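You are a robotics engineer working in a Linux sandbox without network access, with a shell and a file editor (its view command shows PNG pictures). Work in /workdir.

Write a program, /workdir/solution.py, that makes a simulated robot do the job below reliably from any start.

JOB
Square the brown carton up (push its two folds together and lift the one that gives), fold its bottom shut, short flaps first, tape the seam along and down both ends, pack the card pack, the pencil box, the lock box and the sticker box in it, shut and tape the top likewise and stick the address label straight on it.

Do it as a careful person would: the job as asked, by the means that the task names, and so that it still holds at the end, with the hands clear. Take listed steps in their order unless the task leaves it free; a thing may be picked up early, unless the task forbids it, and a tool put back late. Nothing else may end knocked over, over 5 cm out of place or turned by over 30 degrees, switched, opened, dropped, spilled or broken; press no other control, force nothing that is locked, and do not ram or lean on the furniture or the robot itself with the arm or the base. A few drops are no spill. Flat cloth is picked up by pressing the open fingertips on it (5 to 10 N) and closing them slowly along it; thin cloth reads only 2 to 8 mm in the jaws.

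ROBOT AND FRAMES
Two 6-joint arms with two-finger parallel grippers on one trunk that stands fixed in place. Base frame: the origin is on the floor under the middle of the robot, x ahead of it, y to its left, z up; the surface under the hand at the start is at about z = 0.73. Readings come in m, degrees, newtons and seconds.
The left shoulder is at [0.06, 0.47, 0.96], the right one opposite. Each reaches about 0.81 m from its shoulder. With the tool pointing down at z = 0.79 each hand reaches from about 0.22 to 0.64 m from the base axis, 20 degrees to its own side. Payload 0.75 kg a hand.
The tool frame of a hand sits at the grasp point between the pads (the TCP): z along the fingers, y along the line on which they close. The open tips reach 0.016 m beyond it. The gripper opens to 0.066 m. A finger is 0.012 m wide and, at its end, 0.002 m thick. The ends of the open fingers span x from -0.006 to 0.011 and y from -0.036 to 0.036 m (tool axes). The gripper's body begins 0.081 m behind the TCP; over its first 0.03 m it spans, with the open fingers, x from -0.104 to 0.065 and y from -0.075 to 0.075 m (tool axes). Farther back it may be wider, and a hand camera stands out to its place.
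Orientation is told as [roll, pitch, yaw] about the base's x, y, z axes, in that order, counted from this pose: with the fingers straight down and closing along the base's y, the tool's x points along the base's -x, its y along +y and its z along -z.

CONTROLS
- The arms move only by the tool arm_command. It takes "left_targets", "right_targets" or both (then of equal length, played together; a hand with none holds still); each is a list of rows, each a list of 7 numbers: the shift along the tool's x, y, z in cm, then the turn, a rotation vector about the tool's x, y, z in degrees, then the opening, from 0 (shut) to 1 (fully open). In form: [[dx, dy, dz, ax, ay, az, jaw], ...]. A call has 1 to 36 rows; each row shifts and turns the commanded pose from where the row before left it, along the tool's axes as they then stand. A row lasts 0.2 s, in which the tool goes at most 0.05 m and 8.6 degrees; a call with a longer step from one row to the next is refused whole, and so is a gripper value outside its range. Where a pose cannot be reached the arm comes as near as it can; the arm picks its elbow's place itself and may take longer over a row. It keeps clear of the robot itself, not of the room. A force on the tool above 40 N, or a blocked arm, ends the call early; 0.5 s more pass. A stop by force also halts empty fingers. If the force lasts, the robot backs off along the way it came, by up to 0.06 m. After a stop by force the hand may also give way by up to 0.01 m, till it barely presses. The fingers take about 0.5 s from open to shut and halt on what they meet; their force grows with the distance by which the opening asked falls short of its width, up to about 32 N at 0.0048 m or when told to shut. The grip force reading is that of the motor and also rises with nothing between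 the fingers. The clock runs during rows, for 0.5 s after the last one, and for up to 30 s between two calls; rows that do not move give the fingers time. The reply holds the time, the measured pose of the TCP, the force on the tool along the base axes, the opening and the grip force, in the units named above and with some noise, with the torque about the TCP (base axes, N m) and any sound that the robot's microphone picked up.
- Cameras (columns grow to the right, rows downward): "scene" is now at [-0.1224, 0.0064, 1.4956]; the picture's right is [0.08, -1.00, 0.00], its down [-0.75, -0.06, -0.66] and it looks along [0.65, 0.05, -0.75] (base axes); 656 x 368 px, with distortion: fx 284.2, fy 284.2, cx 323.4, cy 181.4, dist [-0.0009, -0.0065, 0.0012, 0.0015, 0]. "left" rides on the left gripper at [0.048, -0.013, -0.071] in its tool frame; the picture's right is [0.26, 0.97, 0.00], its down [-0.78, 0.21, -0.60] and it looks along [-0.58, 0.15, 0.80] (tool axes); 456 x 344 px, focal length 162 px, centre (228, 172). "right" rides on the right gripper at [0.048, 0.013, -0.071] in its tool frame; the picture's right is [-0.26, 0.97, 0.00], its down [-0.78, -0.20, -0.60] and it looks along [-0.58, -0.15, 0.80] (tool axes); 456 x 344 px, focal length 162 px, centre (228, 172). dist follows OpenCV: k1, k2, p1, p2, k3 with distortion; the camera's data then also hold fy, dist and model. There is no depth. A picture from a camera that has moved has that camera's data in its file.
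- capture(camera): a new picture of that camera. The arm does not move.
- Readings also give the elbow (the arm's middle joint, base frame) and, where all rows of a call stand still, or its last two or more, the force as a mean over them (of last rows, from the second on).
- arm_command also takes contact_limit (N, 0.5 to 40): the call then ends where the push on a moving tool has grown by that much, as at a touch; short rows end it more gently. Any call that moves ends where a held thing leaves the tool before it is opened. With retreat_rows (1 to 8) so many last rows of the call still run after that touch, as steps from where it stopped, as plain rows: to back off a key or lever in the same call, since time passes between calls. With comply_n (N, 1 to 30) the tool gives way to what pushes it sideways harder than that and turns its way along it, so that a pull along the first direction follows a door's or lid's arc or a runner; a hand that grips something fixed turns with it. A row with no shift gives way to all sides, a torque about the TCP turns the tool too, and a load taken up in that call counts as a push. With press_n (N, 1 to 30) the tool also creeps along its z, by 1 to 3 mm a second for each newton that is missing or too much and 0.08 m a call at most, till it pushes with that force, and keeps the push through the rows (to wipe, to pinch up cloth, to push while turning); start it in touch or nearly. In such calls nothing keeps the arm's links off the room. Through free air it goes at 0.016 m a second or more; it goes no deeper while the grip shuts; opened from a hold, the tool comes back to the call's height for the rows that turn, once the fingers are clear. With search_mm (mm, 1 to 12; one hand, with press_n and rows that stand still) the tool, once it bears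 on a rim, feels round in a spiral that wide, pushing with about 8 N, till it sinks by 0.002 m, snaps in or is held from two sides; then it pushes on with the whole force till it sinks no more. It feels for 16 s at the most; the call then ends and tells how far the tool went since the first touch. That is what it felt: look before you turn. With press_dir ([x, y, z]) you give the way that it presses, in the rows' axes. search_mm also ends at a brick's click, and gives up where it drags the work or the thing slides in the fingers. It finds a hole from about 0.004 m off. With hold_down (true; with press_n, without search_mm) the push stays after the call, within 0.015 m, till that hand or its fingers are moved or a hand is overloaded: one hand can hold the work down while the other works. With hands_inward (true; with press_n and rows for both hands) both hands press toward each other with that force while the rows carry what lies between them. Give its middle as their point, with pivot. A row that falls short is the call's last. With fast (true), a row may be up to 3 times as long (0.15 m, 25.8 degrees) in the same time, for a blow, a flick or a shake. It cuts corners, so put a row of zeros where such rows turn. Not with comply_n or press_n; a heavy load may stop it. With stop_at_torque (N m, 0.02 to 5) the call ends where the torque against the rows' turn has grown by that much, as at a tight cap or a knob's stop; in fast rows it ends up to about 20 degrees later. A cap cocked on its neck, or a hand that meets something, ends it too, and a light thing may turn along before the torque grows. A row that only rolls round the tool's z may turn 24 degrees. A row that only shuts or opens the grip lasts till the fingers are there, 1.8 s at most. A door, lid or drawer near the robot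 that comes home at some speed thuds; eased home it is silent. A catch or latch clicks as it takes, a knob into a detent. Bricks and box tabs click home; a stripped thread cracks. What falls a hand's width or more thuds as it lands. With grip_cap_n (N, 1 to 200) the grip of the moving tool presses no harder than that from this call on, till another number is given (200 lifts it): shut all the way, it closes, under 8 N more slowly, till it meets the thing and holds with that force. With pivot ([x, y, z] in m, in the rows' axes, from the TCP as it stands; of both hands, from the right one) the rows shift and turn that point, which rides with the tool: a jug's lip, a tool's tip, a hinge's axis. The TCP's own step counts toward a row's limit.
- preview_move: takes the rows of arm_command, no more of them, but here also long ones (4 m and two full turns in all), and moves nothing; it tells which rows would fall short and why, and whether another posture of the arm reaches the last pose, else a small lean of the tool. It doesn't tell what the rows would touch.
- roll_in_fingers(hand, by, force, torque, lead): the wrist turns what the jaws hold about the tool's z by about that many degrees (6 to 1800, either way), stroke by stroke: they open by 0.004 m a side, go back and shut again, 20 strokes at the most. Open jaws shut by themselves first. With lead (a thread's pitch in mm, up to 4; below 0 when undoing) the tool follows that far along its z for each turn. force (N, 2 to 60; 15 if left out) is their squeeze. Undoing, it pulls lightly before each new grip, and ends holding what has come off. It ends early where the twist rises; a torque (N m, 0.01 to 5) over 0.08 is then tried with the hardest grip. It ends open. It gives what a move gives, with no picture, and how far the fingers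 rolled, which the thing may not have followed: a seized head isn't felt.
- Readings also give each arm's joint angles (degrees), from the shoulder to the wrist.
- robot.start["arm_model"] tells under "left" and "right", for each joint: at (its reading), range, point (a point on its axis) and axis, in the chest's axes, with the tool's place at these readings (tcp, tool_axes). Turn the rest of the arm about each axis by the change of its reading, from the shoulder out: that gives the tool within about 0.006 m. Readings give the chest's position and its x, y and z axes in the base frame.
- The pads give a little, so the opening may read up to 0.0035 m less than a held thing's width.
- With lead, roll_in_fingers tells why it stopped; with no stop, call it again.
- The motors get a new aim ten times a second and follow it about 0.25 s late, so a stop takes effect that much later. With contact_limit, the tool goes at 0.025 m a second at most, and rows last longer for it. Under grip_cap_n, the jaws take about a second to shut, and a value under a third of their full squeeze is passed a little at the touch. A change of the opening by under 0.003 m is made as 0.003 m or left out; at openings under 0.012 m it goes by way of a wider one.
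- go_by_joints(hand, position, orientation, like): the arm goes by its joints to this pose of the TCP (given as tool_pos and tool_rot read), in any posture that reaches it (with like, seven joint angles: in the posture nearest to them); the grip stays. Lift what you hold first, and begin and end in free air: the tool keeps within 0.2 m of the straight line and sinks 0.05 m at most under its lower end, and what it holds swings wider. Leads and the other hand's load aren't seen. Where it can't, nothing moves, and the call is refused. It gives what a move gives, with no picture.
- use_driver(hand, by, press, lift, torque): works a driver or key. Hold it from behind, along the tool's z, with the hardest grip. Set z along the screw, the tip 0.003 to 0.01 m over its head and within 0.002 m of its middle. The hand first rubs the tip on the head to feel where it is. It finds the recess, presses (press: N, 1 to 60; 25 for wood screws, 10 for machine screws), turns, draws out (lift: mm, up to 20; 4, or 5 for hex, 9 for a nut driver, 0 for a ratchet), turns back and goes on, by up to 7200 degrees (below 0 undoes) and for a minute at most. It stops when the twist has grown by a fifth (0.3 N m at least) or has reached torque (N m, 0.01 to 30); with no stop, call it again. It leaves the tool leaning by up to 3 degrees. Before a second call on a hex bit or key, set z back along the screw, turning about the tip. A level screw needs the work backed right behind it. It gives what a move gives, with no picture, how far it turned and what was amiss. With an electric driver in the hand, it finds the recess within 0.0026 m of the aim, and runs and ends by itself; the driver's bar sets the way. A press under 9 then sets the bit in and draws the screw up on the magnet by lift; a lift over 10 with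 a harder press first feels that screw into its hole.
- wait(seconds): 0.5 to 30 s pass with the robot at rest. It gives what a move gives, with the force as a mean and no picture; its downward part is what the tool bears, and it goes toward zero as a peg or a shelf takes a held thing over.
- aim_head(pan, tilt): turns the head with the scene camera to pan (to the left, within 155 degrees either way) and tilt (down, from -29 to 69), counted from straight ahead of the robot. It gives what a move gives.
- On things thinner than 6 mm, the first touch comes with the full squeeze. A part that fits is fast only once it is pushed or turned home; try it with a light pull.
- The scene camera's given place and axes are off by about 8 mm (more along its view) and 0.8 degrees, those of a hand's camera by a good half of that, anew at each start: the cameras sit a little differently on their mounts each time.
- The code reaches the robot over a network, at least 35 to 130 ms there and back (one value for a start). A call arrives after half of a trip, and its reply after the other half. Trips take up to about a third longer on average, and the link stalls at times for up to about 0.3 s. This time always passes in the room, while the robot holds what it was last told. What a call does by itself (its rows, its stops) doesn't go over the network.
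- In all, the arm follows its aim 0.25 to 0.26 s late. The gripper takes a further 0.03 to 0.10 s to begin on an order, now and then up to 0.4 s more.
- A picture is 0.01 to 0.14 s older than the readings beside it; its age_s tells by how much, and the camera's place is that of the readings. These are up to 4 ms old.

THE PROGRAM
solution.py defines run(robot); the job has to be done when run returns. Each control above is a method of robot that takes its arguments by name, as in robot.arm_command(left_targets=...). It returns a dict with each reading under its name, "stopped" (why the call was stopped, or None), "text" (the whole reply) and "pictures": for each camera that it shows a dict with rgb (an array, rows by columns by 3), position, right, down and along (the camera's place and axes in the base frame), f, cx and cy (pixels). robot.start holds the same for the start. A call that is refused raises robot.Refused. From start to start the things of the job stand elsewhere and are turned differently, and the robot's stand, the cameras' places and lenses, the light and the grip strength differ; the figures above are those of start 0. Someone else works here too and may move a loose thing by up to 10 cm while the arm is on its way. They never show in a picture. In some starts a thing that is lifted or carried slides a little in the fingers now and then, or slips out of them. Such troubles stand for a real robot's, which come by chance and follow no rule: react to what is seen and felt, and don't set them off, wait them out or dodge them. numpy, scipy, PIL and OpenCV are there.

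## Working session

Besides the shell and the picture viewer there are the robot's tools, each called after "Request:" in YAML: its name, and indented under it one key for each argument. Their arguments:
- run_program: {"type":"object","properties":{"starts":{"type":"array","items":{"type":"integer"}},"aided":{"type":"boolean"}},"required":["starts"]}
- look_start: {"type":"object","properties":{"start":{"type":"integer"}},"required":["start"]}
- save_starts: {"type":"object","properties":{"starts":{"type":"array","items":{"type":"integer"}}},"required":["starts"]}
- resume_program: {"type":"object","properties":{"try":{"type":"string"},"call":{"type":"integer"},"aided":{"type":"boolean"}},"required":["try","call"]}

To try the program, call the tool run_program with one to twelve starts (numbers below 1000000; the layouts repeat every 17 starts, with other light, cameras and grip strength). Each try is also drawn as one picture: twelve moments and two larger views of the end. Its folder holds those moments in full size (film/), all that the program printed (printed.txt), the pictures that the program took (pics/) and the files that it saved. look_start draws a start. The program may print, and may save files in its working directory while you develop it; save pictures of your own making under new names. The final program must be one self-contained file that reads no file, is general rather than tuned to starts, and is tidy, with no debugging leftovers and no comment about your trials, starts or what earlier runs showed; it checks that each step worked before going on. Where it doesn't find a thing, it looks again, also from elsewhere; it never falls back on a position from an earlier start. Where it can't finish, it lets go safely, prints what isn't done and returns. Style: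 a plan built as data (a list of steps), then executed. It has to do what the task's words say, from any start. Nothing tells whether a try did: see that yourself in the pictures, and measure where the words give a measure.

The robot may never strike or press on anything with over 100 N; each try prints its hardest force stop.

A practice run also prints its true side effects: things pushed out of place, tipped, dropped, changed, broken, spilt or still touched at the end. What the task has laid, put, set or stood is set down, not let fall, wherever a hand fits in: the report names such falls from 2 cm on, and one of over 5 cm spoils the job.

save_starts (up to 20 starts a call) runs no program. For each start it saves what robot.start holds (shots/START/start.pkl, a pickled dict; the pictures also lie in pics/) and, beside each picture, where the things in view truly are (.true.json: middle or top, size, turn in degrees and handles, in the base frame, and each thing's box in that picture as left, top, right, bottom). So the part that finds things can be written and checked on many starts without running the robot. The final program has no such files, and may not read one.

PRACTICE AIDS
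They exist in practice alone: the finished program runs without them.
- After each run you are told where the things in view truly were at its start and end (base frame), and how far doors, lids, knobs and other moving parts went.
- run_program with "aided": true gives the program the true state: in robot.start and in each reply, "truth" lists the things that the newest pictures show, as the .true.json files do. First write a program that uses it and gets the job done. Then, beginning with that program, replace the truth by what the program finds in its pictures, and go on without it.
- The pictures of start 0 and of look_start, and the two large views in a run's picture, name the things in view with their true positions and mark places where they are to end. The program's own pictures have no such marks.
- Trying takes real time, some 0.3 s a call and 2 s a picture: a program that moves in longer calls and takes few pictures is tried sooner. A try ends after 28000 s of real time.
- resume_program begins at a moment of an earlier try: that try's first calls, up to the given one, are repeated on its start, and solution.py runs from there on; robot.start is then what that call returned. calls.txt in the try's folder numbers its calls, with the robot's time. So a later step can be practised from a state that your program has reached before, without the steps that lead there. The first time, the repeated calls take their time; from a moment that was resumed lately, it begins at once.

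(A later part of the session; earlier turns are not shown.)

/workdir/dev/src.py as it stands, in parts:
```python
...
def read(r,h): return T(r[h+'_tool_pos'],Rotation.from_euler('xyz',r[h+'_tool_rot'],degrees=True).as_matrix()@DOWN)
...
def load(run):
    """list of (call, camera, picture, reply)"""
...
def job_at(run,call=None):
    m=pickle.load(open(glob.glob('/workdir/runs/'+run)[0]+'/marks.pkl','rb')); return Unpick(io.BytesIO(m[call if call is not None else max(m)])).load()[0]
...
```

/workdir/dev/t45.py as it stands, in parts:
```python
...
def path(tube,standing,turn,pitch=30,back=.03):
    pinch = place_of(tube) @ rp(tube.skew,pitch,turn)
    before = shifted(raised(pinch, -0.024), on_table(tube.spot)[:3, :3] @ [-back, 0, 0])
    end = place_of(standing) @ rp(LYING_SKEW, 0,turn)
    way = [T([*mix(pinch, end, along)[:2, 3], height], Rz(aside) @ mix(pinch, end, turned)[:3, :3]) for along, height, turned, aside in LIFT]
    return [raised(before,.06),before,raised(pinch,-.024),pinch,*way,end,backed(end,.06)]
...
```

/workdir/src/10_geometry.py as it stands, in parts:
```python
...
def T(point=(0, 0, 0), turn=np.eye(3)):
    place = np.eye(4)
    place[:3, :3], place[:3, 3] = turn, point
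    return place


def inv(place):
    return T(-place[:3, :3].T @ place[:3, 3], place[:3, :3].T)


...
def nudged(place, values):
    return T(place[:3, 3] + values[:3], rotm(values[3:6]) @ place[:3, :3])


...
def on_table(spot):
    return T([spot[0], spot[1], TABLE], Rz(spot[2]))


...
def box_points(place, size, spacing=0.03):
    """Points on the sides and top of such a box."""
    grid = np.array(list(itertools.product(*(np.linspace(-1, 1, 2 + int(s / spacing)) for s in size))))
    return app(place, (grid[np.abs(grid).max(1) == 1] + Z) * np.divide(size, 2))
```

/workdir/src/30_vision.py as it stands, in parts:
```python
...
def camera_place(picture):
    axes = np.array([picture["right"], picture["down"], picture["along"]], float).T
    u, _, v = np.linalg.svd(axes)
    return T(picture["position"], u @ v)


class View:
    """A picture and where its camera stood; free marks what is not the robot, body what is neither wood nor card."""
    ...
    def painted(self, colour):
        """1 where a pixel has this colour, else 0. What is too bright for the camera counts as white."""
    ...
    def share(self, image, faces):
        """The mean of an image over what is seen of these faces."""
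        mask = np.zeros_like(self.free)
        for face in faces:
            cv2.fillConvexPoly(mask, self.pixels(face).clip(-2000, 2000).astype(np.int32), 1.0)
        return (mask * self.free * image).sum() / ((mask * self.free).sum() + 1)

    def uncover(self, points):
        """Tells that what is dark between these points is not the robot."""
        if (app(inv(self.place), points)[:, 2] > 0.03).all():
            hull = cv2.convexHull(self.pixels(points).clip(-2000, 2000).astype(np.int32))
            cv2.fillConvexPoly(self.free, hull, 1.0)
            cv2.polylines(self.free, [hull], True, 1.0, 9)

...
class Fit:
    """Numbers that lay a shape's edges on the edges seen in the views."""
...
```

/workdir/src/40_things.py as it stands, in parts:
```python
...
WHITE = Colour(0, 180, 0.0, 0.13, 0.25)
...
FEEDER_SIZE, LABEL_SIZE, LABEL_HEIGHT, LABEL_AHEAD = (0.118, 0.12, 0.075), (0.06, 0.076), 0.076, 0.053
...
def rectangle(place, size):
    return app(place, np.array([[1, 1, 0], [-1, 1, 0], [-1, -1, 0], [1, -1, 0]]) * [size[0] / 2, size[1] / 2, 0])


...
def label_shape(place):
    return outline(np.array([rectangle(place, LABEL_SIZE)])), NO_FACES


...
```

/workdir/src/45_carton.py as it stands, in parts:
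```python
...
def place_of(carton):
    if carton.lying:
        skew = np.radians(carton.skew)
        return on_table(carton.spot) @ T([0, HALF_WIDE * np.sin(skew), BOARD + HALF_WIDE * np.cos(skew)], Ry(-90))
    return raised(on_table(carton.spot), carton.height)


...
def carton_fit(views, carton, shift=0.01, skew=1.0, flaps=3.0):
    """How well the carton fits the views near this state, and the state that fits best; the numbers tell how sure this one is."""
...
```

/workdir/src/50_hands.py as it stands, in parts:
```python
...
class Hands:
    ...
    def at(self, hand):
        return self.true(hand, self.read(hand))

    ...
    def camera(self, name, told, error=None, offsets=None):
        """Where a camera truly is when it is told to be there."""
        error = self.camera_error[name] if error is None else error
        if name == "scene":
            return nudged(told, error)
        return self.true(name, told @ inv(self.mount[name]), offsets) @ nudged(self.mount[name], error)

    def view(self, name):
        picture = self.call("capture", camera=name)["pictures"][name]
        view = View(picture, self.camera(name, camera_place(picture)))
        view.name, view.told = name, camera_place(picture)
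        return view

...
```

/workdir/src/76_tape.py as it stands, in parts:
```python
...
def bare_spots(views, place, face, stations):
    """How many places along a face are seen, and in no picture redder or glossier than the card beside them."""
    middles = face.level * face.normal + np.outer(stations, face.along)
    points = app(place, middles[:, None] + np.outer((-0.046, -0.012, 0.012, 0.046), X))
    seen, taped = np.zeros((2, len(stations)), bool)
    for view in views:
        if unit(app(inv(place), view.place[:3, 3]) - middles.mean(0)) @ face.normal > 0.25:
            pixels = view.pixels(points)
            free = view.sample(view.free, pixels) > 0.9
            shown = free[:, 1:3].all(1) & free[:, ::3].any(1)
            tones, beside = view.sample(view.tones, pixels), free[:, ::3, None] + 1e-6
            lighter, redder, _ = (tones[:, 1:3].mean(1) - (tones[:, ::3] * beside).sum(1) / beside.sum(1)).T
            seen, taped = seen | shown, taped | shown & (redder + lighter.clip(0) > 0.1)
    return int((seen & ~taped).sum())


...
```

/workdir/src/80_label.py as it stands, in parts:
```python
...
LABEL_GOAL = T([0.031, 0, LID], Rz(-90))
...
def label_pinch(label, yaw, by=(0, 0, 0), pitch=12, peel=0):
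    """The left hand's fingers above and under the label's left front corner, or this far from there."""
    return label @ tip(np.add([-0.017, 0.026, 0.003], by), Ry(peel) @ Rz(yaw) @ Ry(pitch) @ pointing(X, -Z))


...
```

```bash
cd /workdir && sed -i 's/(redder + lighter.clip(0) > 0.1)/(redder + lighter.clip(0) > 0.08)/' src/76_tape.py && cat > dev/t60.py <<'E'
import sys,re; sys.path.insert(0,'/workdir/dev')
from src import *
def sl(views, near, spread):
    place = lambda values: nudged(T(), values)
    white = [view.painted(WHITE) for view in views]
    whiteness = lambda fit: max(view.share(image, [rectangle(near @ place(fit.values), LABEL_SIZE)]) for view, image in zip(views, white))
    fits = [Fit(views, lambda values: label_shape(near @ place(values)), [x, y, 0, 0, 0, 0], spread) for x in (0, -0.012, 0.012) for y in (0, -0.01, 0.01)]
    best = max(fits, key=lambda fit: fit.score + whiteness(fit)); return '%.2f %.2f %s'%(best.score,whiteness(best),(best.values[:3]*1000).round())
for d in sorted(sum((glob.glob('/workdir/runs/'+g) for g in sys.argv[1:]),[])):
    run=os.path.basename(d); txt=open(d+'/log.txt').read()
    if 'job is done' not in txt: continue
    M={n:int(c) for c,n in re.findall(r'== (?:CALL )?(\d+) \[\d+\] (.*)',txt)}; L=load(run); out=[]
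    def views(job,a,b):
        o=[]
        for i,c,p,r in L:
            if a<=i<b: v=View(p,job.hands.camera(c,camera_place(p))); v.name=c; v.reply=r; o.append(v)
        return o
    a,b,c=[v for k,v in M.items() if 'label' in k]
    job=job_at(run,b); v=[v for v in views(job,a,b) if v.name=='left'][0]; feeder=on_table(job.spots['feeder']); v.uncover(box_points(feeder, FEEDER_SIZE, 1))
    out.append(sl([v],feeder @ T([-LABEL_AHEAD, 0, LABEL_HEIGHT]),(0.008, 0.008, 0.003, 0.3, 0.3, 5)))
    V=views(job,b,b+6); k=[i for i,v in enumerate(V) if v.name=='right'][0]; V=V[k-1:k+1]; job.hands.reading=V[1].reply
    out.append(sl(V,job.hands.at('left')@inv(label_pinch(T(),job.label_yaw)),(0.004,0.004,0.005,10,10,6)))
    job=job_at(run,c); V=views(job,c,c+9); k=[i for i,v in enumerate(V) if v.name=='right'][0]; V=V[k-2:k+1]
    s,carton=carton_fit(V,job.carton,flaps=.5)
    out.append(sl(V,place_of(carton)@LABEL_GOAL,(0.01, 0.01, 0.002, 1, 1, 10)))
    print(run,' | '.join(out),'carton %.2f'%s,flush=True)
E
timeout 570 python3 dev/t60.py '144_*' '145_*' 2>&1 | tail -30
```

```text
144_start100 0.80 0.87 [-8.  7.  2.] | 0.90 0.89 [ 9. -7.  1.] | 0.67 0.85 [ 0.  3. -1.] carton 0.71
144_start102 0.80 0.78 [-8.  6.  3.] | 0.94 0.86 [ 5. -3. -5.] | 0.73 0.90 [-2.  5. -3.] carton 0.61
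144_start103 0.81 0.80 [-8. -4.  3.] | 0.87 0.86 [ 9. -2. -3.] | 0.66 0.86 [-9.  9. -3.] carton 0.63
144_start104 0.81 0.87 [-12.   5.   2.] | 0.88 0.85 [10. -2. -5.] | 0.74 0.90 [-5.  7. -2.] carton 0.68
144_start105 0.82 0.86 [-8.  2.  2.] | 0.75 0.88 [ 6. -7. -8.] | 0.68 0.89 [-5.  8. -3.] carton 0.62
144_start106 0.83 0.84 [-20.   1.   3.] | 0.80 0.93 [ 6. -6. -6.] | 0.67 0.94 [-1.  2. -0.] carton 0.66
144_start107 0.82 0.81 [-16.   3.   3.] | 0.96 0.84 [ 9. -5. -5.] | 0.76 0.82 [-1.  3. -0.] carton 0.71
144_start108 0.83 0.77 [-14.   0.  -1.] | 0.85 0.94 [ 2. -6. -3.] | 0.68 0.89 [ 2.  1. -1.] carton 0.58
144_start97 0.80 0.77 [-14.   4.   3.] | 0.81 0.87 [ 7. -3. -7.] | 0.71 0.94 [-3.  5. -3.] carton 0.64
144_start98 0.83 0.89 [-14.   4.   4.] | 0.80 0.87 [12. -3. -5.] | 0.74 0.90 [-0. -1. -0.] carton 0.72
144_start99 0.81 0.79 [-19.   3.   1.] | 0.89 0.85 [ 2. -8. -4.] | 0.76 0.85 [-1. 10. -4.] carton 0.67
145_start101 0.81 0.78 [-14.   2.   2.] | 0.86 0.89 [ 1. -2. -7.] | 0.75 0.89 [-3.  2. -2.] carton 0.61
145_start109 0.82 0.82 [-17.   4.   2.] | 0.83 0.82 [ 2. -3. -4.] | 0.76 0.87 [ 1.  1. -2.] carton 0.62
145_start110 0.81 0.84 [-13.   4.   3.] | 0.95 0.86 [ 9. -6. -4.] | 0.68 0.87 [ 0.  1. -1.] carton 0.59
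145_start112 0.83 0.82 [-10.   1.   4.] | 0.87 0.91 [12. -2. -7.] | 0.68 0.96 [ 1. -5.  1.] carton 0.50
145_start113 0.81 0.83 [-14.   7.   3.] | 0.86 0.87 [ 6. -5. -8.] | 0.72 0.92 [-1. -2. -1.] carton 0.56
145_start114 0.77 0.83 [-7.  4.  5.] | 0.86 0.84 [ 9. -3. -9.] | 0.69 0.85 [-4.  6. -4.] carton 0.48
145_start115 0.83 0.86 [-11.  -0.   2.] | 0.85 0.91 [ 8. -5. -4.] | 0.73 0.89 [ 1.  2. -1.] carton 0.65
145_start116 0.83 0.79 [-15.   3.   1.] | 0.85 0.81 [ 4. -6. -7.] | 0.81 0.83 [-2. -0. -0.] carton 0.68
145_start117 0.80 0.87 [-14.   5.   3.] | 0.80 0.87 [12. -5. -4.] | 0.70 0.85 [-0.  1.  0.] carton 0.68
145_start119 0.83 0.87 [-7.  7.  4.] | 0.80 0.92 [ 9. -5. -4.] | 0.70 0.88 [-1. -3.  0.] carton 0.53
145_start120 0.80 0.84 [-9. -3.  3.] | 0.81 0.90 [ 9. -4. -4.] | 0.77 0.88 [-2.  2. -1.] carton 0.65
```

```bash
cd /workdir && python3 dev/t28.py 2>&1 | tail -20 && cat src/*.py > solution.py && wc solution.py && python3 -m pyflakes solution.py 2>&1 | head; python3 -c "import ast;ast.parse(open('solution.py').read())"; ls runs | tail -5
```

```text
{'flat': array([ 0.392, -0.129, -0.147]), 'gun': array([ 0.415, -0.526, 10.657]), 'feeder': array([0.598, 0.1  , 0.   ]), 'card pack': array([ 0.276,  0.136, 80.   ]), 'pencil box': array([  0.402,   0.06 , 175.   ]), 'lock box': array([ 0.328,  0.238, 60.   ]), 'sticker box': array([ 0.472,  0.254, 85.   ])}
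[ 0.401  0.222 27.585]
[[ 0.906 -0.423  0.     0.403]
 [ 0.423  0.906  0.     0.22 ]
 [ 0.     0.     1.     0.73 ]
 [ 0.     0.     0.     1.   ]] Item(size=(0.062, 0.032, 0.042), colour=Colour(hue=219, width=25, palest=0.25, deepest=9.0, darkest=-1.0, lightest=9.0)) [ 0.403  0.22  25.046] 0.6046817302703857
[{'name': 'lock box', 'centre': [0.394, 0.221, 0.751], 'size': [0.062, 0.042, 0.032], 'yaw': 25.0, 'tilt': 90, 'foot_top_z': [0.73, 0.772]}]
[[-0.995  0.    -0.105  0.014]
 [ 0.     1.     0.     0.   ]
 [ 0.105  0.    -0.995  0.022]
 [ 0.     0.     0.     1.   ]]
left
[[ 0.994  0.111  0.     0.481]
 [-0.111  0.994  0.    -0.617]
 [ 0.     0.     1.     0.723]
 [ 0.     0.     0.     1.   ]]
[ 0.481 -0.617 -6.346]
-80
  2575  16472 133585 solution.py
python3.13: No module named pyflakes
145_start115
145_start116
145_start117
145_start119
145_start120
```

Request:
run_program:
  starts: [121,122,123,124,125,126,127,128,129,130,131,132]

```text
start 121: the program ran to its end; ended at 897 s after 488 calls; force stops 0; side effects: none; picture: runs/146_start121/film.png
truly, at the start (base frame, m): brown carton middle [0.331, -0.217, 0.732], turned -84.0 degrees; card pack middle [0.332, 0.184, 0.742], turned 138.0 degrees; brown carton inside top [0.292, -0.221, 0.808], turned -84.0 degrees; pencil box middle [0.416, 0.005, 0.739], turned -109.0 degrees; lock box middle [0.464, 0.171, 0.746], turned -12.0 degrees; sticker box middle [0.318, 0.034, 0.744], turned 61.0 degrees; address label middle [0.545, 0.053, 0.806], turned -96.0 degrees; brown carton front top flap middle [0.414, -0.208, 0.732], turned to 0.0 degrees (shut 90.0, open 0.0); brown carton left top flap middle [0.407, -0.179, 0.738], turned to 0.0 degrees (shut 90.0, open 0.0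); brown carton back top flap middle [0.43, -0.357, 0.741], turned to 0.0 degrees (shut 90.0, open 0.0); brown carton left wall middle [0.328, -0.187, 0.738], turned to 2.0 degrees (shut 90.0, open 0.0); brown carton back wall middle [0.347, -0.366, 0.741], turned to 178.0 degrees (shut 90.0, open 0.0); brown carton left bottom flap middle [0.248, -0.195, 0.738], turned to 0.0 degrees (shut 90.0, open 0.0); brown carton front bottom flap middle [0.248, -0.226, 0.732], turned to 0.0 degrees (shut 90.0, open 0.0); brown carton back bottom flap middle [0.263, -0.375, 0.741], turned to 0.0 degrees (shut 90.0, open 0.0); label feeder middle [0.598, 0.047, 0.767], turned -96.0 degrees
truly, at the end (base frame, m): brown carton middle [0.438, -0.044, 0.777], turned -38.0 degrees; address label middle [0.401, -0.095, 0.826], turned -128.0 degrees; brown carton back top flap middle [0.372, -0.139, 0.823], turned to 90.0 degrees (shut 90.0, open 0.0); brown carton back wall middle [0.348, -0.169, 0.777], turned to 92.6 degrees (shut 90.0, open 0.0); brown carton right top flap middle [0.446, -0.15, 0.819], turned to 90.0 degrees (shut 90.0, open 0.0); red tape gun middle [0.412, -0.559, 0.759], turned 36.0 degrees; brown carton right wall middle [0.477, -0.173, 0.777], turned to 87.4 degrees (shut 90.0, open 0.0); brown carton front top flap middle [0.414, -0.074, 0.823], turned to 90.3 degrees (shut 90.0, open 0.0); brown carton left top flap middle [0.34, -0.063, 0.819], turned to 90.0 degrees (shut 90.0, open 0.0); brown carton left wall middle [0.309, -0.041, 0.777], turned to 87.4 degrees (shut 90.0, open 0.0); carton leaflet middle [0.73, -0.377, 0.863], turned -95.0 degrees
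truly, parts that move: brown carton front top flap turns from 90 (shut) to 0 (open) degrees: 0 at the start, -56.4 to 90.3 on the way, 90.3 at the end; brown carton left top flap turns from 90 (shut) to 0 (open) degrees: 0 at the start, -0.1 to 112.1 on the way, 90 at the end; brown carton back top flap turns from 90 (shut) to 0 (open) degrees: 0 at the start, -57.4 to 90.1 on the way, 90 at the end; brown carton left wall turns from 90 (shut) to 0 (open) degrees: 2 at the start, 2 to 135 on the way, 87.4 at the end; brown carton back wall turns from 90 (shut) to 0 (open) degrees: 178 at the start, 45 to 178 on the way, 92.6 at the end; brown carton left bottom flap turns from 90 (shut) to 0 (open) degrees: 0 at the start, -1.2 to 110.3 on the way, 89.7 at the end; brown carton front bottom flap turns from 90 (shut) to 0 (open) degrees: 0 at the start, -12.2 to 90.3 on the way, 90 at the end; brown carton back bottom flap turns from 90 (shut) to 0 (open) degrees: 0 at the start, -12.7 to 90.3 on the way, 90 at the end
The job is done.

start 122: the program ran to its end; ended at 1040 s after 557 calls; force stops 0; side effects: none; picture: runs/146_start122/film.png
truly, at the start (base frame, m): brown carton middle [0.359, -0.141, 0.732], turned -107.0 degrees; card pack middle [0.226, 0.067, 0.742], turned 90.0 degrees; brown carton inside top [0.321, -0.129, 0.808], turned -107.0 degrees; pencil box middle [0.23, 0.187, 0.739], turned -130.0 degrees; lock box middle [0.367, 0.175, 0.746], turned -114.0 degrees; sticker box middle [0.324, 0.07, 0.744], turned -90.0 degrees; address label middle [0.509, 0.091, 0.806], turned -72.0 degrees; brown carton back top flap middle [0.394, -0.309, 0.741], turned to 0.0 degrees (shut 90.0, open 0.0); brown carton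 front top flap middle [0.439, -0.166, 0.732], turned to 0.0 degrees (shut 90.0, open 0.0); brown carton left top flap middle [0.445, -0.136, 0.738], turned to 0.0 degrees (shut 90.0, open 0.0); brown carton back wall middle [0.314, -0.284, 0.741], turned to 178.0 degrees (shut 90.0, open 0.0); brown carton left wall middle [0.368, -0.112, 0.738], turned to 2.0 degrees (shut 90.0, open 0.0); brown carton left bottom flap middle [0.292, -0.088, 0.738], turned to 0.0 degrees (shut 90.0, open 0.0); label feeder middle [0.56, 0.107, 0.767], turned -72.0 degrees; brown carton back bottom flap middle [0.234, -0.259, 0.741], turned to 0.0 degrees (shut 90.0, open 0.0); carton leaflet middle [0.695, -0.272, 0.863], turned -94.0 degrees
truly, at the end (base frame, m): brown carton middle [0.411, -0.049, 0.777], turned -45.0 degrees; address label middle [0.387, -0.082, 0.825], turned -132.0 degrees; brown carton right top flap middle [0.407, -0.155, 0.819], turned to 90.0 degrees (shut 90.0, open 0.0); brown carton back top flap middle [0.335, -0.136, 0.823], turned to 90.2 degrees (shut 90.0, open 0.0); brown carton back wall middle [0.308, -0.163, 0.777], turned to 92.6 degrees (shut 90.0, open 0.0); brown carton right wall middle [0.435, -0.181, 0.777], turned to 87.4 degrees (shut 90.0, open 0.0); brown carton front top flap middle [0.384, -0.076, 0.823], turned to 90.3 degrees (shut 90.0, open 0.0); brown carton left top flap middle [0.311, -0.057, 0.819], turned to 90.0 degrees (shut 90.0, open 0.0); red tape gun middle [0.452, -0.593, 0.759], turned -5.0 degrees; brown carton left wall middle [0.283, -0.031, 0.777], turned to 87.4 degrees (shut 90.0, open 0.0); label feeder middle [0.56, 0.107, 0.767], turned -72.0 degrees; carton leaflet middle [0.695, -0.272, 0.863],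 turned -94.0 degrees
truly, parts that move: brown carton back top flap turns from 90 (shut) to 0 (open) degrees: 0 at the start, -56.3 to 90.3 on the way, 90.2 at the end; brown carton front top flap turns from 90 (shut) to 0 (open) degrees: 0 at the start, -52.2 to 90.3 on the way, 90.3 at the end; brown carton left top flap turns from 90 (shut) to 0 (open) degrees: 0 at the start, -0.3 to 112.1 on the way, 90 at the end; brown carton back wall turns from 90 (shut) to 0 (open) degrees: 178 at the start, 45 to 178 on the way, 92.6 at the end; brown carton left wall turns from 90 (shut) to 0 (open) degrees: 2 at the start, 2 to 135 on the way, 87.4 at the end; brown carton left bottom flap turns from 90 (shut) to 0 (open) degrees: 0 at the start, -1.3 to 110.8 on the way, 89.7 at the end; brown carton back bottom flap turns from 90 (shut) to 0 (open) degrees: 0 at the start, -13.5 to 90.3 on the way, 90 at the end; brown carton front bottom flap turns from 90 (shut) to 0 (open) degrees: 0 at the start, -12.4 to 90.3 on the way, 90 at the end
Trouble in the step 'square the carton up': the fingers have slipped off the folds
The job is done.

start 123: the program ran to its end; ended at 871 s after 494 calls; force stops 0; side effects: none; picture: runs/146_start123/film.png
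truly, at the start (base frame, m): brown carton middle [0.387, -0.125, 0.732], turned -90.0 degrees; card pack middle [0.268, 0.144, 0.742], turned -98.0 degrees; brown carton inside top [0.347, -0.125, 0.808], turned -90.0 degrees; pencil box middle [0.395, 0.068, 0.739], turned -7.0 degrees; lock box middle [0.321, 0.248, 0.746], turned 62.0 degrees; sticker box middle [0.466, 0.265, 0.744], turned -93.0 degrees; address label middle [0.53, 0.11, 0.806], turned -90.0 degrees; brown carton left bottom flap middle [0.307, -0.095, 0.738], turned to 0.0 degrees (shut 90.0, open 0.0); brown carton front bottom flap middle [0.303, -0.125, 0.732], turned to 0.0 degrees (shut 90.0, open 0.0); brown carton left wall middle [0.387, -0.095, 0.738], turned to 2.0 degrees (shut 90.0, open 0.0); brown carton left top flap middle [0.467, -0.095, 0.738], turned to 0.0 degrees (shut 90.0, open 0.0); brown carton back bottom flap middle [0.303, -0.275, 0.741], turned to 0.0 degrees (shut 90.0, open 0.0); brown carton front top flap middle [0.471, -0.125, 0.732], turned to 0.0 degrees (shut 90.0, open 0.0); brown carton back wall middle [0.387, -0.275, 0.741], turned to 178.0 degrees (shut 90.0, open 0.0); brown carton back top flap middle [0.471, -0.275, 0.741], turned to 0.0 degrees (shut 90.0, open 0.0); label feeder middle [0.583, 0.11, 0.767], turned -90.0 degrees
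truly, at the end (base frame, m): brown carton middle [0.397, -0.043, 0.777], turned -35.0 degrees; address label middle [0.376, -0.077, 0.825], turned -125.0 degrees; brown carton back top flap middle [0.335, -0.141, 0.823], turned to 90.3 degrees (shut 90.0, open 0.0); brown carton right top flap middle [0.41, -0.149, 0.819], turned to 90.0 degrees (shut 90.0, open 0.0); brown carton back wall middle [0.313, -0.172, 0.777], turned to 92.6 degrees (shut 90.0, open 0.0); red tape gun middle [0.419, -0.52, 0.759], turned 11.0 degrees; brown carton right wall middle [0.442, -0.17, 0.777], turned to 87.4 degrees (shut 90.0, open 0.0); brown carton front top flap middle [0.375, -0.074, 0.823], turned to 90.3 degrees (shut 90.0, open 0.0); brown carton left top flap middle [0.3, -0.067, 0.819], turned to 90.0 degrees (shut 90.0, open 0.0); brown carton left wall middle [0.268, -0.046, 0.777], turned to 87.4 degrees (shut 90.0, open 0.0); label feeder middle [0.583, 0.11, 0.767], turned -90.0 degrees
truly, parts that move: brown carton left bottom flap turns from 90 (shut) to 0 (open) degrees: 0 at the start, -3.5 to 111.5 on the way, 89.7 at the end; brown carton front bottom flap turns from 90 (shut) to 0 (open) degrees: 0 at the start, -12.8 to 90.3 on the way, 90 at the end; brown carton left wall turns from 90 (shut) to 0 (open) degrees: 2 at the start, 2 to 135 on the way, 87.4 at the end; brown carton left top flap turns from 90 (shut) to 0 (open) degrees: 0 at the start, -2.9 to 110.9 on the way, 90 at the end; brown carton back bottom flap turns from 90 (shut) to 0 (open) degrees: 0 at the start, -13.6 to 90.3 on the way, 90 at the end; brown carton front top flap turns from 90 (shut) to 0 (open) degrees: 0 at the start, -62.5 to 90.4 on the way, 90.3 at the end; brown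 carton back wall turns from 90 (shut) to 0 (open) degrees: 178 at the start, 45 to 178 on the way, 92.6 at the end; brown carton back top flap turns from 90 (shut) to 0 (open) degrees: 0 at the start, -57.7 to 90.3 on the way, 90.3 at the end
Trouble in the step 'make room': what the left hand carried has slipped out of its fingers
The job is done.

start 124: the program ran to its end; ended at 949 s after 519 calls; force stops 0; side effects: none; picture: runs/146_start124/film.png
truly, at the start (base frame, m): brown carton middle [0.437, -0.175, 0.732], turned -90.0 degrees; card pack middle [0.358, 0.052, 0.742], turned -109.0 degrees; brown carton inside top [0.397, -0.175, 0.808], turned -90.0 degrees; pencil box middle [0.478, 0.019, 0.739], turned 134.0 degrees; lock box middle [0.33, 0.179, 0.746], turned 126.0 degrees; sticker box middle [0.502, 0.18, 0.744], turned 69.0 degrees; address label middle [0.58, 0.06, 0.806], turned -90.0 degrees; brown carton left bottom flap middle [0.357, -0.145, 0.738], turned to 0.0 degrees (shut 90.0, open 0.0); brown carton front bottom flap middle [0.353, -0.175, 0.732], turned to 0.0 degrees (shut 90.0, open 0.0); brown carton left wall middle [0.437, -0.145, 0.738], turned to 2.0 degrees (shut 90.0, open 0.0); brown carton left top flap middle [0.517, -0.145, 0.738], turned to 0.0 degrees (shut 90.0, open 0.0); brown carton back bottom flap middle [0.353, -0.325, 0.741], turned to 0.0 degrees (shut 90.0, open 0.0); brown carton front top flap middle [0.521, -0.175, 0.732], turned to 0.0 degrees (shut 90.0, open 0.0); brown carton back wall middle [0.437, -0.325, 0.741], turned to 178.0 degrees (shut 90.0, open 0.0); brown carton back top flap middle [0.521, -0.325, 0.741], turned to 0.0 degrees (shut 90.0, open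 0.0); label feeder middle [0.633, 0.06, 0.767], turned -90.0 degrees
truly, at the end (base frame, m): brown carton middle [0.409, -0.039, 0.777], turned -34.0 degrees; address label middle [0.385, -0.075, 0.826], turned -126.0 degrees; brown carton back top flap middle [0.349, -0.138, 0.823], turned to 90.2 degrees (shut 90.0, open 0.0); brown carton right top flap middle [0.424, -0.144, 0.819], turned to 90.0 degrees (shut 90.0, open 0.0); brown carton back wall middle [0.327, -0.169, 0.777], turned to 92.6 degrees (shut 90.0, open 0.0); brown carton right wall middle [0.456, -0.165, 0.777], turned to 87.4 degrees (shut 90.0, open 0.0); brown carton front top flap middle [0.387, -0.07, 0.823], turned to 90.3 degrees (shut 90.0, open 0.0); red tape gun middle [0.455, -0.575, 0.759], turned 11.0 degrees; brown carton left top flap middle [0.312, -0.064, 0.819], turned to 90.0 degrees (shut 90.0, open 0.0); brown carton left wall middle [0.28, -0.044, 0.777], turned to 87.4 degrees (shut 90.0, open 0.0)
truly, parts that move: brown carton left bottom flap turns from 90 (shut) to 0 (open) degrees: 0 at the start, -1.3 to 111.7 on the way, 89.7 at the end; brown carton front bottom flap turns from 90 (shut) to 0 (open) degrees: 0 at the start, -13.2 to 90.3 on the way, 90 at the end; brown carton left wall turns from 90 (shut) to 0 (open) degrees: 2 at the start, 2 to 135 on the way, 87.4 at the end; brown carton left top flap turns from 90 (shut) to 0 (open) degrees: 0 at the start, -2.6 to 110.7 on the way, 90 at the end; brown carton back bottom flap turns from 90 (shut) to 0 (open) degrees: 0 at the start, -13 to 90.3 on the way, 90 at the end; brown carton front top flap turns from 90 (shut) to 0 (open) degrees: 0 at the start, -56.2 to 90.3 on the way, 90.3 at the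 end; brown carton back wall turns from 90 (shut) to 0 (open) degrees: 178 at the start, 45 to 178 on the way, 92.6 at the end; brown carton back top flap turns from 90 (shut) to 0 (open) degrees: 0 at the start, -56.1 to 90.2 on the way, 90.2 at the end
The job is done.

start 125: the program ran to its end; ended at 946 s after 508 calls; force stops 0; side effects: none; picture: runs/146_start125/film.png
truly, at the start (base frame, m): card pack middle [0.413, 0.239, 0.742], turned 15.0 degrees; brown carton inside top [0.474, -0.181, 0.808], turned -103.0 degrees; pencil box middle [0.509, 0.035, 0.739], turned -113.0 degrees; lock box middle [0.508, 0.134, 0.746], turned 0.0 degrees; sticker box middle [0.314, 0.01, 0.744], turned -122.0 degrees; address label middle [0.601, 0.111, 0.806], turned -60.0 degrees; brown carton left bottom flap middle [0.442, -0.142, 0.738], turned to 0.0 degrees (shut 90.0, open 0.0); brown carton front bottom flap middle [0.431, -0.17, 0.732], turned to 0.0 degrees (shut 90.0, open 0.0); brown carton back bottom flap middle [0.396, -0.316, 0.741], turned to 0.0 degrees (shut 90.0, open 0.0); brown carton left wall middle [0.519, -0.16, 0.738], turned to 2.0 degrees (shut 90.0, open 0.0); brown carton back wall middle [0.478, -0.336, 0.741], turned to 178.0 degrees (shut 90.0, open 0.0); brown carton left top flap middle [0.597, -0.179, 0.738], turned to 0.0 degrees (shut 90.0, open 0.0); brown carton front top flap middle [0.594, -0.209, 0.732], turned to 0.0 degrees (shut 90.0, open 0.0); brown carton back top flap middle [0.56, -0.355, 0.741], turned to 0.0 degrees (shut 90.0, open 0.0); carton leaflet middle [0.744, -0.262, 0.863], turned -97.0 degrees; label feeder middle [0.647, 0.138, 0.767], turned -60.0 degrees
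truly, at the end (base frame, m): brown carton middle [0.407, -0.03, 0.777], turned -34.0 degrees; address label middle [0.377, -0.082, 0.825], turned -125.0 degrees; brown carton back top flap middle [0.347, -0.129, 0.823], turned to 90.2 degrees (shut 90.0, open 0.0); brown carton back wall middle [0.326, -0.161, 0.777], turned to 92.6 degrees (shut 90.0, open 0.0); brown carton right top flap middle [0.422, -0.136, 0.819], turned to 90.0 degrees (shut 90.0, open 0.0); brown carton right wall middle [0.454, -0.156, 0.777], turned to 87.4 degrees (shut 90.0, open 0.0); brown carton front top flap middle [0.385, -0.062, 0.823], turned to 90.3 degrees (shut 90.0, open 0.0); brown carton left top flap middle [0.311, -0.056, 0.819], turned to 90.0 degrees (shut 90.0, open 0.0); red tape gun middle [0.481, -0.609, 0.759], turned 11.0 degrees; brown carton left wall middle [0.278, -0.035, 0.777], turned to 87.4 degrees (shut 90.0, open 0.0); label feeder middle [0.647, 0.138, 0.767], turned -60.0 degrees; carton leaflet middle [0.744, -0.262, 0.863], turned -97.0 degrees
truly, parts that move: brown carton left bottom flap turns from 90 (shut) to 0 (open) degrees: 0 at the start, -3.4 to 110.3 on the way, 89.7 at the end; brown carton front bottom flap turns from 90 (shut) to 0 (open) degrees: 0 at the start, -13.2 to 90.3 on the way, 90 at the end; brown carton back bottom flap turns from 90 (shut) to 0 (open) degrees: 0 at the start, -12.9 to 90.3 on the way, 90 at the end; brown carton left wall turns from 90 (shut) to 0 (open) degrees: 2 at the start, 2 to 135 on the way, 87.4 at the end; brown carton back wall turns from 90 (shut) to 0 (open) degrees: 178 at the start, 45 to 178 on the way, 92.6 at the end; brown carton left top flap turns from 90 (shut) to 0 (open) degrees: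 0 at the start, -2.3 to 112.2 on the way, 90 at the end; brown carton front top flap turns from 90 (shut) to 0 (open) degrees: 0 at the start, -57.7 to 90.3 on the way, 90.3 at the end; brown carton back top flap turns from 90 (shut) to 0 (open) degrees: 0 at the start, -56.9 to 90.2 on the way, 90.2 at the end
The job is done.

start 126: the program ran to its end; ended at 927 s after 508 calls; force stops 0; side effects: none; picture: runs/146_start126/film.png
truly, at the start (base frame, m): card pack middle [0.388, -0.025, 0.742], turned -67.0 degrees; brown carton inside top [0.397, -0.225, 0.808], turned -90.0 degrees; pencil box middle [0.51, -0.033, 0.739], turned 86.0 degrees; lock box middle [0.345, 0.16, 0.746], turned -77.0 degrees; sticker box middle [0.44, 0.176, 0.744], turned -127.0 degrees; address label middle [0.58, 0.01, 0.806], turned -90.0 degrees; brown carton left bottom flap middle [0.357, -0.195, 0.738], turned to 0.0 degrees (shut 90.0, open 0.0); brown carton front bottom flap middle [0.353, -0.225, 0.732], turned to 0.0 degrees (shut 90.0, open 0.0); brown carton left wall middle [0.437, -0.195, 0.738], turned to 2.0 degrees (shut 90.0, open 0.0); brown carton back bottom flap middle [0.353, -0.375, 0.741], turned to 0.0 degrees (shut 90.0, open 0.0); brown carton left top flap middle [0.517, -0.195, 0.738], turned to 0.0 degrees (shut 90.0, open 0.0); brown carton back wall middle [0.437, -0.375, 0.741], turned to 178.0 degrees (shut 90.0, open 0.0); brown carton front top flap middle [0.521, -0.225, 0.732], turned to 0.0 degrees (shut 90.0, open 0.0); brown carton back top flap middle [0.521, -0.375, 0.741], turned to 0.0 degrees (shut 90.0, open 0.0); label feeder middle [0.633, 0.01, 0.767], turned -90.0 degrees
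truly, at the end (base frame, m): brown carton middle [0.399, -0.041, 0.777], turned -36.0 degrees; address label middle [0.378, -0.081, 0.825], turned -128.0 degrees; brown carton back top flap middle [0.338, -0.139, 0.823], turned to 90.3 degrees (shut 90.0, open 0.0); brown carton right top flap middle [0.412, -0.146, 0.819], turned to 90.0 degrees (shut 90.0, open 0.0); brown carton back wall middle [0.315, -0.17, 0.777], turned to 92.6 degrees (shut 90.0, open 0.0); brown carton right wall middle [0.444, -0.167, 0.777], turned to 87.4 degrees (shut 90.0, open 0.0); brown carton front top flap middle [0.377, -0.072, 0.823], turned to 90.3 degrees (shut 90.0, open 0.0); brown carton left top flap middle [0.302, -0.064, 0.819], turned to 90.0 degrees (shut 90.0, open 0.0); red tape gun middle [0.456, -0.625, 0.759], turned 11.0 degrees; brown carton left wall middle [0.27, -0.043, 0.777], turned to 87.4 degrees (shut 90.0, open 0.0)
truly, parts that move: brown carton left bottom flap turns from 90 (shut) to 0 (open) degrees: 0 at the start, -3.2 to 110.1 on the way, 89.7 at the end; brown carton front bottom flap turns from 90 (shut) to 0 (open) degrees: 0 at the start, -13.3 to 90.3 on the way, 90 at the end; brown carton left wall turns from 90 (shut) to 0 (open) degrees: 2 at the start, 2 to 135 on the way, 87.4 at the end; brown carton back bottom flap turns from 90 (shut) to 0 (open) degrees: 0 at the start, -15.2 to 90.3 on the way, 90 at the end; brown carton left top flap turns from 90 (shut) to 0 (open) degrees: 0 at the start, -3.2 to 108.7 on the way, 90 at the end; brown carton back wall turns from 90 (shut) to 0 (open) degrees: 178 at the start, 45 to 178 on the way, 92.6 at the end; brown carton front top flap turns from 90 (shut) to 0 (open) degrees: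 0 at the start, -59.6 to 90.3 on the way, 90.3 at the end; brown carton back top flap turns from 90 (shut) to 0 (open) degrees: 0 at the start, -59 to 90.3 on the way, 90.3 at the end
The job is done.

start 127: the program ran to its end; ended at 848 s after 464 calls; force stops 0; side effects: none; picture: runs/146_start127/film.png
truly, at the start (base frame, m): card pack middle [0.426, 0.295, 0.742], turned -21.0 degrees; brown carton inside top [0.447, -0.125, 0.808], turned -90.0 degrees; pencil box middle [0.541, 0.098, 0.739], turned 105.0 degrees; lock box middle [0.379, 0.031, 0.746], turned -77.0 degrees; sticker box middle [0.402, 0.201, 0.744], turned -108.0 degrees; address label middle [0.63, 0.11, 0.806], turned -90.0 degrees; brown carton back bottom flap middle [0.403, -0.275, 0.741], turned to 0.0 degrees (shut 90.0, open 0.0); brown carton front bottom flap middle [0.403, -0.125, 0.732], turned to 0.0 degrees (shut 90.0, open 0.0); brown carton left bottom flap middle [0.407, -0.095, 0.738], turned to 0.0 degrees (shut 90.0, open 0.0); brown carton back wall middle [0.487, -0.275, 0.741], turned to 178.0 degrees (shut 90.0, open 0.0); brown carton left wall middle [0.487, -0.095, 0.738], turned to 2.0 degrees (shut 90.0, open 0.0); brown carton back top flap middle [0.571, -0.275, 0.741], turned to 0.0 degrees (shut 90.0, open 0.0); brown carton front top flap middle [0.571, -0.125, 0.732], turned to 0.0 degrees (shut 90.0, open 0.0); brown carton left top flap middle [0.567, -0.095, 0.738], turned to 0.0 degrees (shut 90.0, open 0.0); red tape gun middle [0.506, -0.526, 0.759], turned 10.0 degrees; label feeder middle [0.683, 0.11, 0.767], turned -90.0 degrees
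truly, at the end (base frame, m): brown carton middle [0.437, -0.028, 0.777], turned -39.0 degrees; address label middle [0.409, -0.063, 0.825], turned -132.0 degrees; brown carton back top flap middle [0.37, -0.122, 0.823], turned to 90.1 degrees (shut 90.0, open 0.0); brown carton back wall middle [0.346, -0.152, 0.777], turned to 92.6 degrees (shut 90.0, open 0.0); brown carton right top flap middle [0.444, -0.134, 0.819], turned to 90.0 degrees (shut 90.0, open 0.0); brown carton right wall middle [0.475, -0.156, 0.777], turned to 87.4 degrees (shut 90.0, open 0.0); red tape gun middle [0.51, -0.525, 0.759], turned 12.0 degrees; brown carton front top flap middle [0.413, -0.057, 0.823], turned to 90.3 degrees (shut 90.0, open 0.0); brown carton left top flap middle [0.339, -0.046, 0.819], turned to 90.0 degrees (shut 90.0, open 0.0); brown carton left wall middle [0.308, -0.023, 0.777], turned to 87.4 degrees (shut 90.0, open 0.0)
truly, parts that move: brown carton back bottom flap turns from 90 (shut) to 0 (open) degrees: 0 at the start, -10.8 to 90.3 on the way, 90 at the end; brown carton front bottom flap turns from 90 (shut) to 0 (open) degrees: 0 at the start, -12.4 to 90.3 on the way, 90 at the end; brown carton left bottom flap turns from 90 (shut) to 0 (open) degrees: 0 at the start, -1.6 to 112.3 on the way, 89.7 at the end; brown carton back wall turns from 90 (shut) to 0 (open) degrees: 178 at the start, 45 to 178 on the way, 92.6 at the end; brown carton left wall turns from 90 (shut) to 0 (open) degrees: 2 at the start, 2 to 135 on the way, 87.4 at the end; brown carton back top flap turns from 90 (shut) to 0 (open) degrees: 0 at the start, -57.7 to 90.3 on the way, 90.1 at the end; brown carton front top flap turns from 90 (shut) to 0 (open) degrees: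 0 at the start, -62.8 to 90.3 on the way, 90.3 at the end; brown carton left top flap turns from 90 (shut) to 0 (open) degrees: 0 at the start, -1.3 to 112.1 on the way, 90 at the end
The job is done.

start 128: the program ran to its end; ended at 941 s after 493 calls; force stops 0; side effects: none; picture: runs/146_start128/film.png
truly, at the start (base frame, m): brown carton middle [0.41, -0.137, 0.732], turned -111.0 degrees; card pack middle [0.446, 0.098, 0.742], turned 72.0 degrees; brown carton inside top [0.373, -0.123, 0.808], turned -111.0 degrees; pencil box middle [0.336, 0.124, 0.739], turned 105.0 degrees; lock box middle [0.489, 0.228, 0.746], turned 178.0 degrees; sticker box middle [0.289, 0.298, 0.744], turned -57.0 degrees; address label middle [0.526, 0.091, 0.806], turned -101.0 degrees; brown carton back wall middle [0.357, -0.277, 0.741], turned to 178.0 degrees (shut 90.0, open 0.0); brown carton left wall middle [0.421, -0.109, 0.738], turned to 2.0 degrees (shut 90.0, open 0.0); brown carton front bottom flap middle [0.332, -0.107, 0.732], turned to 0.0 degrees (shut 90.0, open 0.0); brown carton back bottom flap middle [0.279, -0.247, 0.741], turned to 0.0 degrees (shut 90.0, open 0.0); brown carton left bottom flap middle [0.346, -0.08, 0.738], turned to 0.0 degrees (shut 90.0, open 0.0); label feeder middle [0.578, 0.081, 0.767], turned -101.0 degrees; brown carton front top flap middle [0.489, -0.167, 0.732], turned to 0.0 degrees (shut 90.0, open 0.0); brown carton left top flap middle [0.496, -0.137, 0.738], turned to 0.0 degrees (shut 90.0, open 0.0); brown carton back top flap middle [0.436, -0.307, 0.741], turned to 0.0 degrees (shut 90.0, open 0.0)
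truly, at the end (base frame, m): brown carton middle [0.42, -0.032, 0.777], turned -41.0 degrees; address label middle [0.394, -0.062, 0.825], turned -130.0 degrees; brown carton back top flap middle [0.35, -0.124, 0.823], turned to 90.3 degrees (shut 90.0, open 0.0); brown carton right top flap middle [0.424, -0.138, 0.819], turned to 90.0 degrees (shut 90.0, open 0.0); brown carton back wall middle [0.325, -0.153, 0.777], turned to 92.6 degrees (shut 90.0, open 0.0); brown carton right wall middle [0.454, -0.162, 0.777], turned to 87.4 degrees (shut 90.0, open 0.0); red tape gun middle [0.403, -0.574, 0.759], turned 23.0 degrees; brown carton front top flap middle [0.395, -0.061, 0.823], turned to 90.3 degrees (shut 90.0, open 0.0); brown carton left top flap middle [0.321, -0.047, 0.819], turned to 90.0 degrees (shut 90.0, open 0.0); brown carton left wall middle [0.291, -0.023, 0.777], turned to 87.4 degrees (shut 90.0, open 0.0); carton leaflet middle [0.726, -0.279, 0.863], turned -91.0 degrees; label feeder middle [0.578, 0.081, 0.767], turned -101.0 degrees
truly, parts that move: brown carton back wall turns from 90 (shut) to 0 (open) degrees: 178 at the start, 45 to 178 on the way, 92.6 at the end; brown carton left wall turns from 90 (shut) to 0 (open) degrees: 2 at the start, 2 to 135 on the way, 87.4 at the end; brown carton front bottom flap turns from 90 (shut) to 0 (open) degrees: 0 at the start, -12 to 90.3 on the way, 90 at the end; brown carton back bottom flap turns from 90 (shut) to 0 (open) degrees: 0 at the start, -13.8 to 90.3 on the way, 90 at the end; brown carton left bottom flap turns from 90 (shut) to 0 (open) degrees: 0 at the start, -3 to 111.7 on the way, 89.7 at the end; brown carton front top flap turns from 90 (shut) to 0 (open) degrees: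 0 at the start, -64.5 to 90.3 on the way, 90.3 at the end; brown carton left top flap turns from 90 (shut) to 0 (open) degrees: 0 at the start, -0.8 to 112 on the way, 90 at the end; brown carton back top flap turns from 90 (shut) to 0 (open) degrees: 0 at the start, -59.4 to 90.3 on the way, 90.3 at the end
The job is done.

start 129: the program ran to its end; ended at 901 s after 498 calls; force stops 0; side effects: none; picture: runs/146_start129/film.png
truly, at the start (base frame, m): brown carton middle [0.315, -0.118, 0.732], turned -70.0 degrees; card pack middle [0.396, 0.122, 0.742], turned 142.0 degrees; brown carton inside top [0.278, -0.132, 0.808], turned -70.0 degrees; pencil box middle [0.384, 0.336, 0.739], turned -3.0 degrees; lock box middle [0.345, 0.268, 0.746], turned 172.0 degrees; sticker box middle [0.587, 0.022, 0.744], turned 108.0 degrees; address label middle [0.533, 0.145, 0.806], turned -81.0 degrees; brown carton left wall middle [0.304, -0.09, 0.738], turned to 2.0 degrees (shut 90.0, open 0.0); brown carton left bottom flap middle [0.229, -0.118, 0.738], turned to 0.0 degrees (shut 90.0, open 0.0); brown carton front bottom flap middle [0.236, -0.147, 0.732], turned to 0.0 degrees (shut 90.0, open 0.0); brown carton left top flap middle [0.379, -0.063, 0.738], turned to 0.0 degrees (shut 90.0, open 0.0); brown carton front top flap middle [0.393, -0.09, 0.732], turned to 0.0 degrees (shut 90.0, open 0.0); label feeder middle [0.585, 0.154, 0.767], turned -81.0 degrees; brown carton back wall middle [0.366, -0.259, 0.741], turned to 178.0 degrees (shut 90.0, open 0.0); brown carton back bottom flap middle [0.288, -0.288, 0.741], turned to 0.0 degrees (shut 90.0, open 0.0); brown carton back top flap middle [0.445, -0.23, 0.741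], turned to 0.0 degrees (shut 90.0, open 0.0)
truly, at the end (base frame, m): brown carton middle [0.406, -0.031, 0.777], turned -40.0 degrees; address label middle [0.377, -0.066, 0.825], turned -130.0 degrees; brown carton right top flap middle [0.411, -0.137, 0.819], turned to 90.0 degrees (shut 90.0, open 0.0); brown carton back top flap middle [0.337, -0.123, 0.823], turned to 90.3 degrees (shut 90.0, open 0.0); red tape gun middle [0.43, -0.505, 0.759], turned 3.0 degrees; brown carton back wall middle [0.312, -0.152, 0.777], turned to 92.6 degrees (shut 90.0, open 0.0); brown carton right wall middle [0.441, -0.16, 0.777], turned to 87.4 degrees (shut 90.0, open 0.0); brown carton front top flap middle [0.381, -0.06, 0.823], turned to 90.3 degrees (shut 90.0, open 0.0); brown carton left top flap middle [0.307, -0.046, 0.819], turned to 90.0 degrees (shut 90.0, open 0.0); label feeder middle [0.585, 0.154, 0.767], turned -81.0 degrees; brown carton left wall middle [0.277, -0.023, 0.777], turned to 87.4 degrees (shut 90.0, open 0.0); carton leaflet middle [0.748, -0.261, 0.863], turned -95.0 degrees
truly, parts that move: brown carton left wall turns from 90 (shut) to 0 (open) degrees: 2 at the start, 2 to 135 on the way, 87.4 at the end; brown carton left bottom flap turns from 90 (shut) to 0 (open) degrees: 0 at the start, -2.1 to 108.7 on the way, 89.7 at the end; brown carton front bottom flap turns from 90 (shut) to 0 (open) degrees: 0 at the start, -12.7 to 90.3 on the way, 90 at the end; brown carton left top flap turns from 90 (shut) to 0 (open) degrees: 0 at the start, -1.8 to 109.9 on the way, 90 at the end; brown carton front top flap turns from 90 (shut) to 0 (open) degrees: 0 at the start, -58.9 to 90.3 on the way, 90.3 at the end; brown carton back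 wall turns from 90 (shut) to 0 (open) degrees: 178 at the start, 45 to 178 on the way, 92.6 at the end; brown carton back bottom flap turns from 90 (shut) to 0 (open) degrees: 0 at the start, -11.5 to 90.3 on the way, 90 at the end; brown carton back top flap turns from 90 (shut) to 0 (open) degrees: 0 at the start, -54.5 to 90.3 on the way, 90.3 at the end
The job is done.

start 130: the program ran to its end; ended at 836 s after 464 calls; force stops 0; side effects: none; picture: runs/146_start130/film.png
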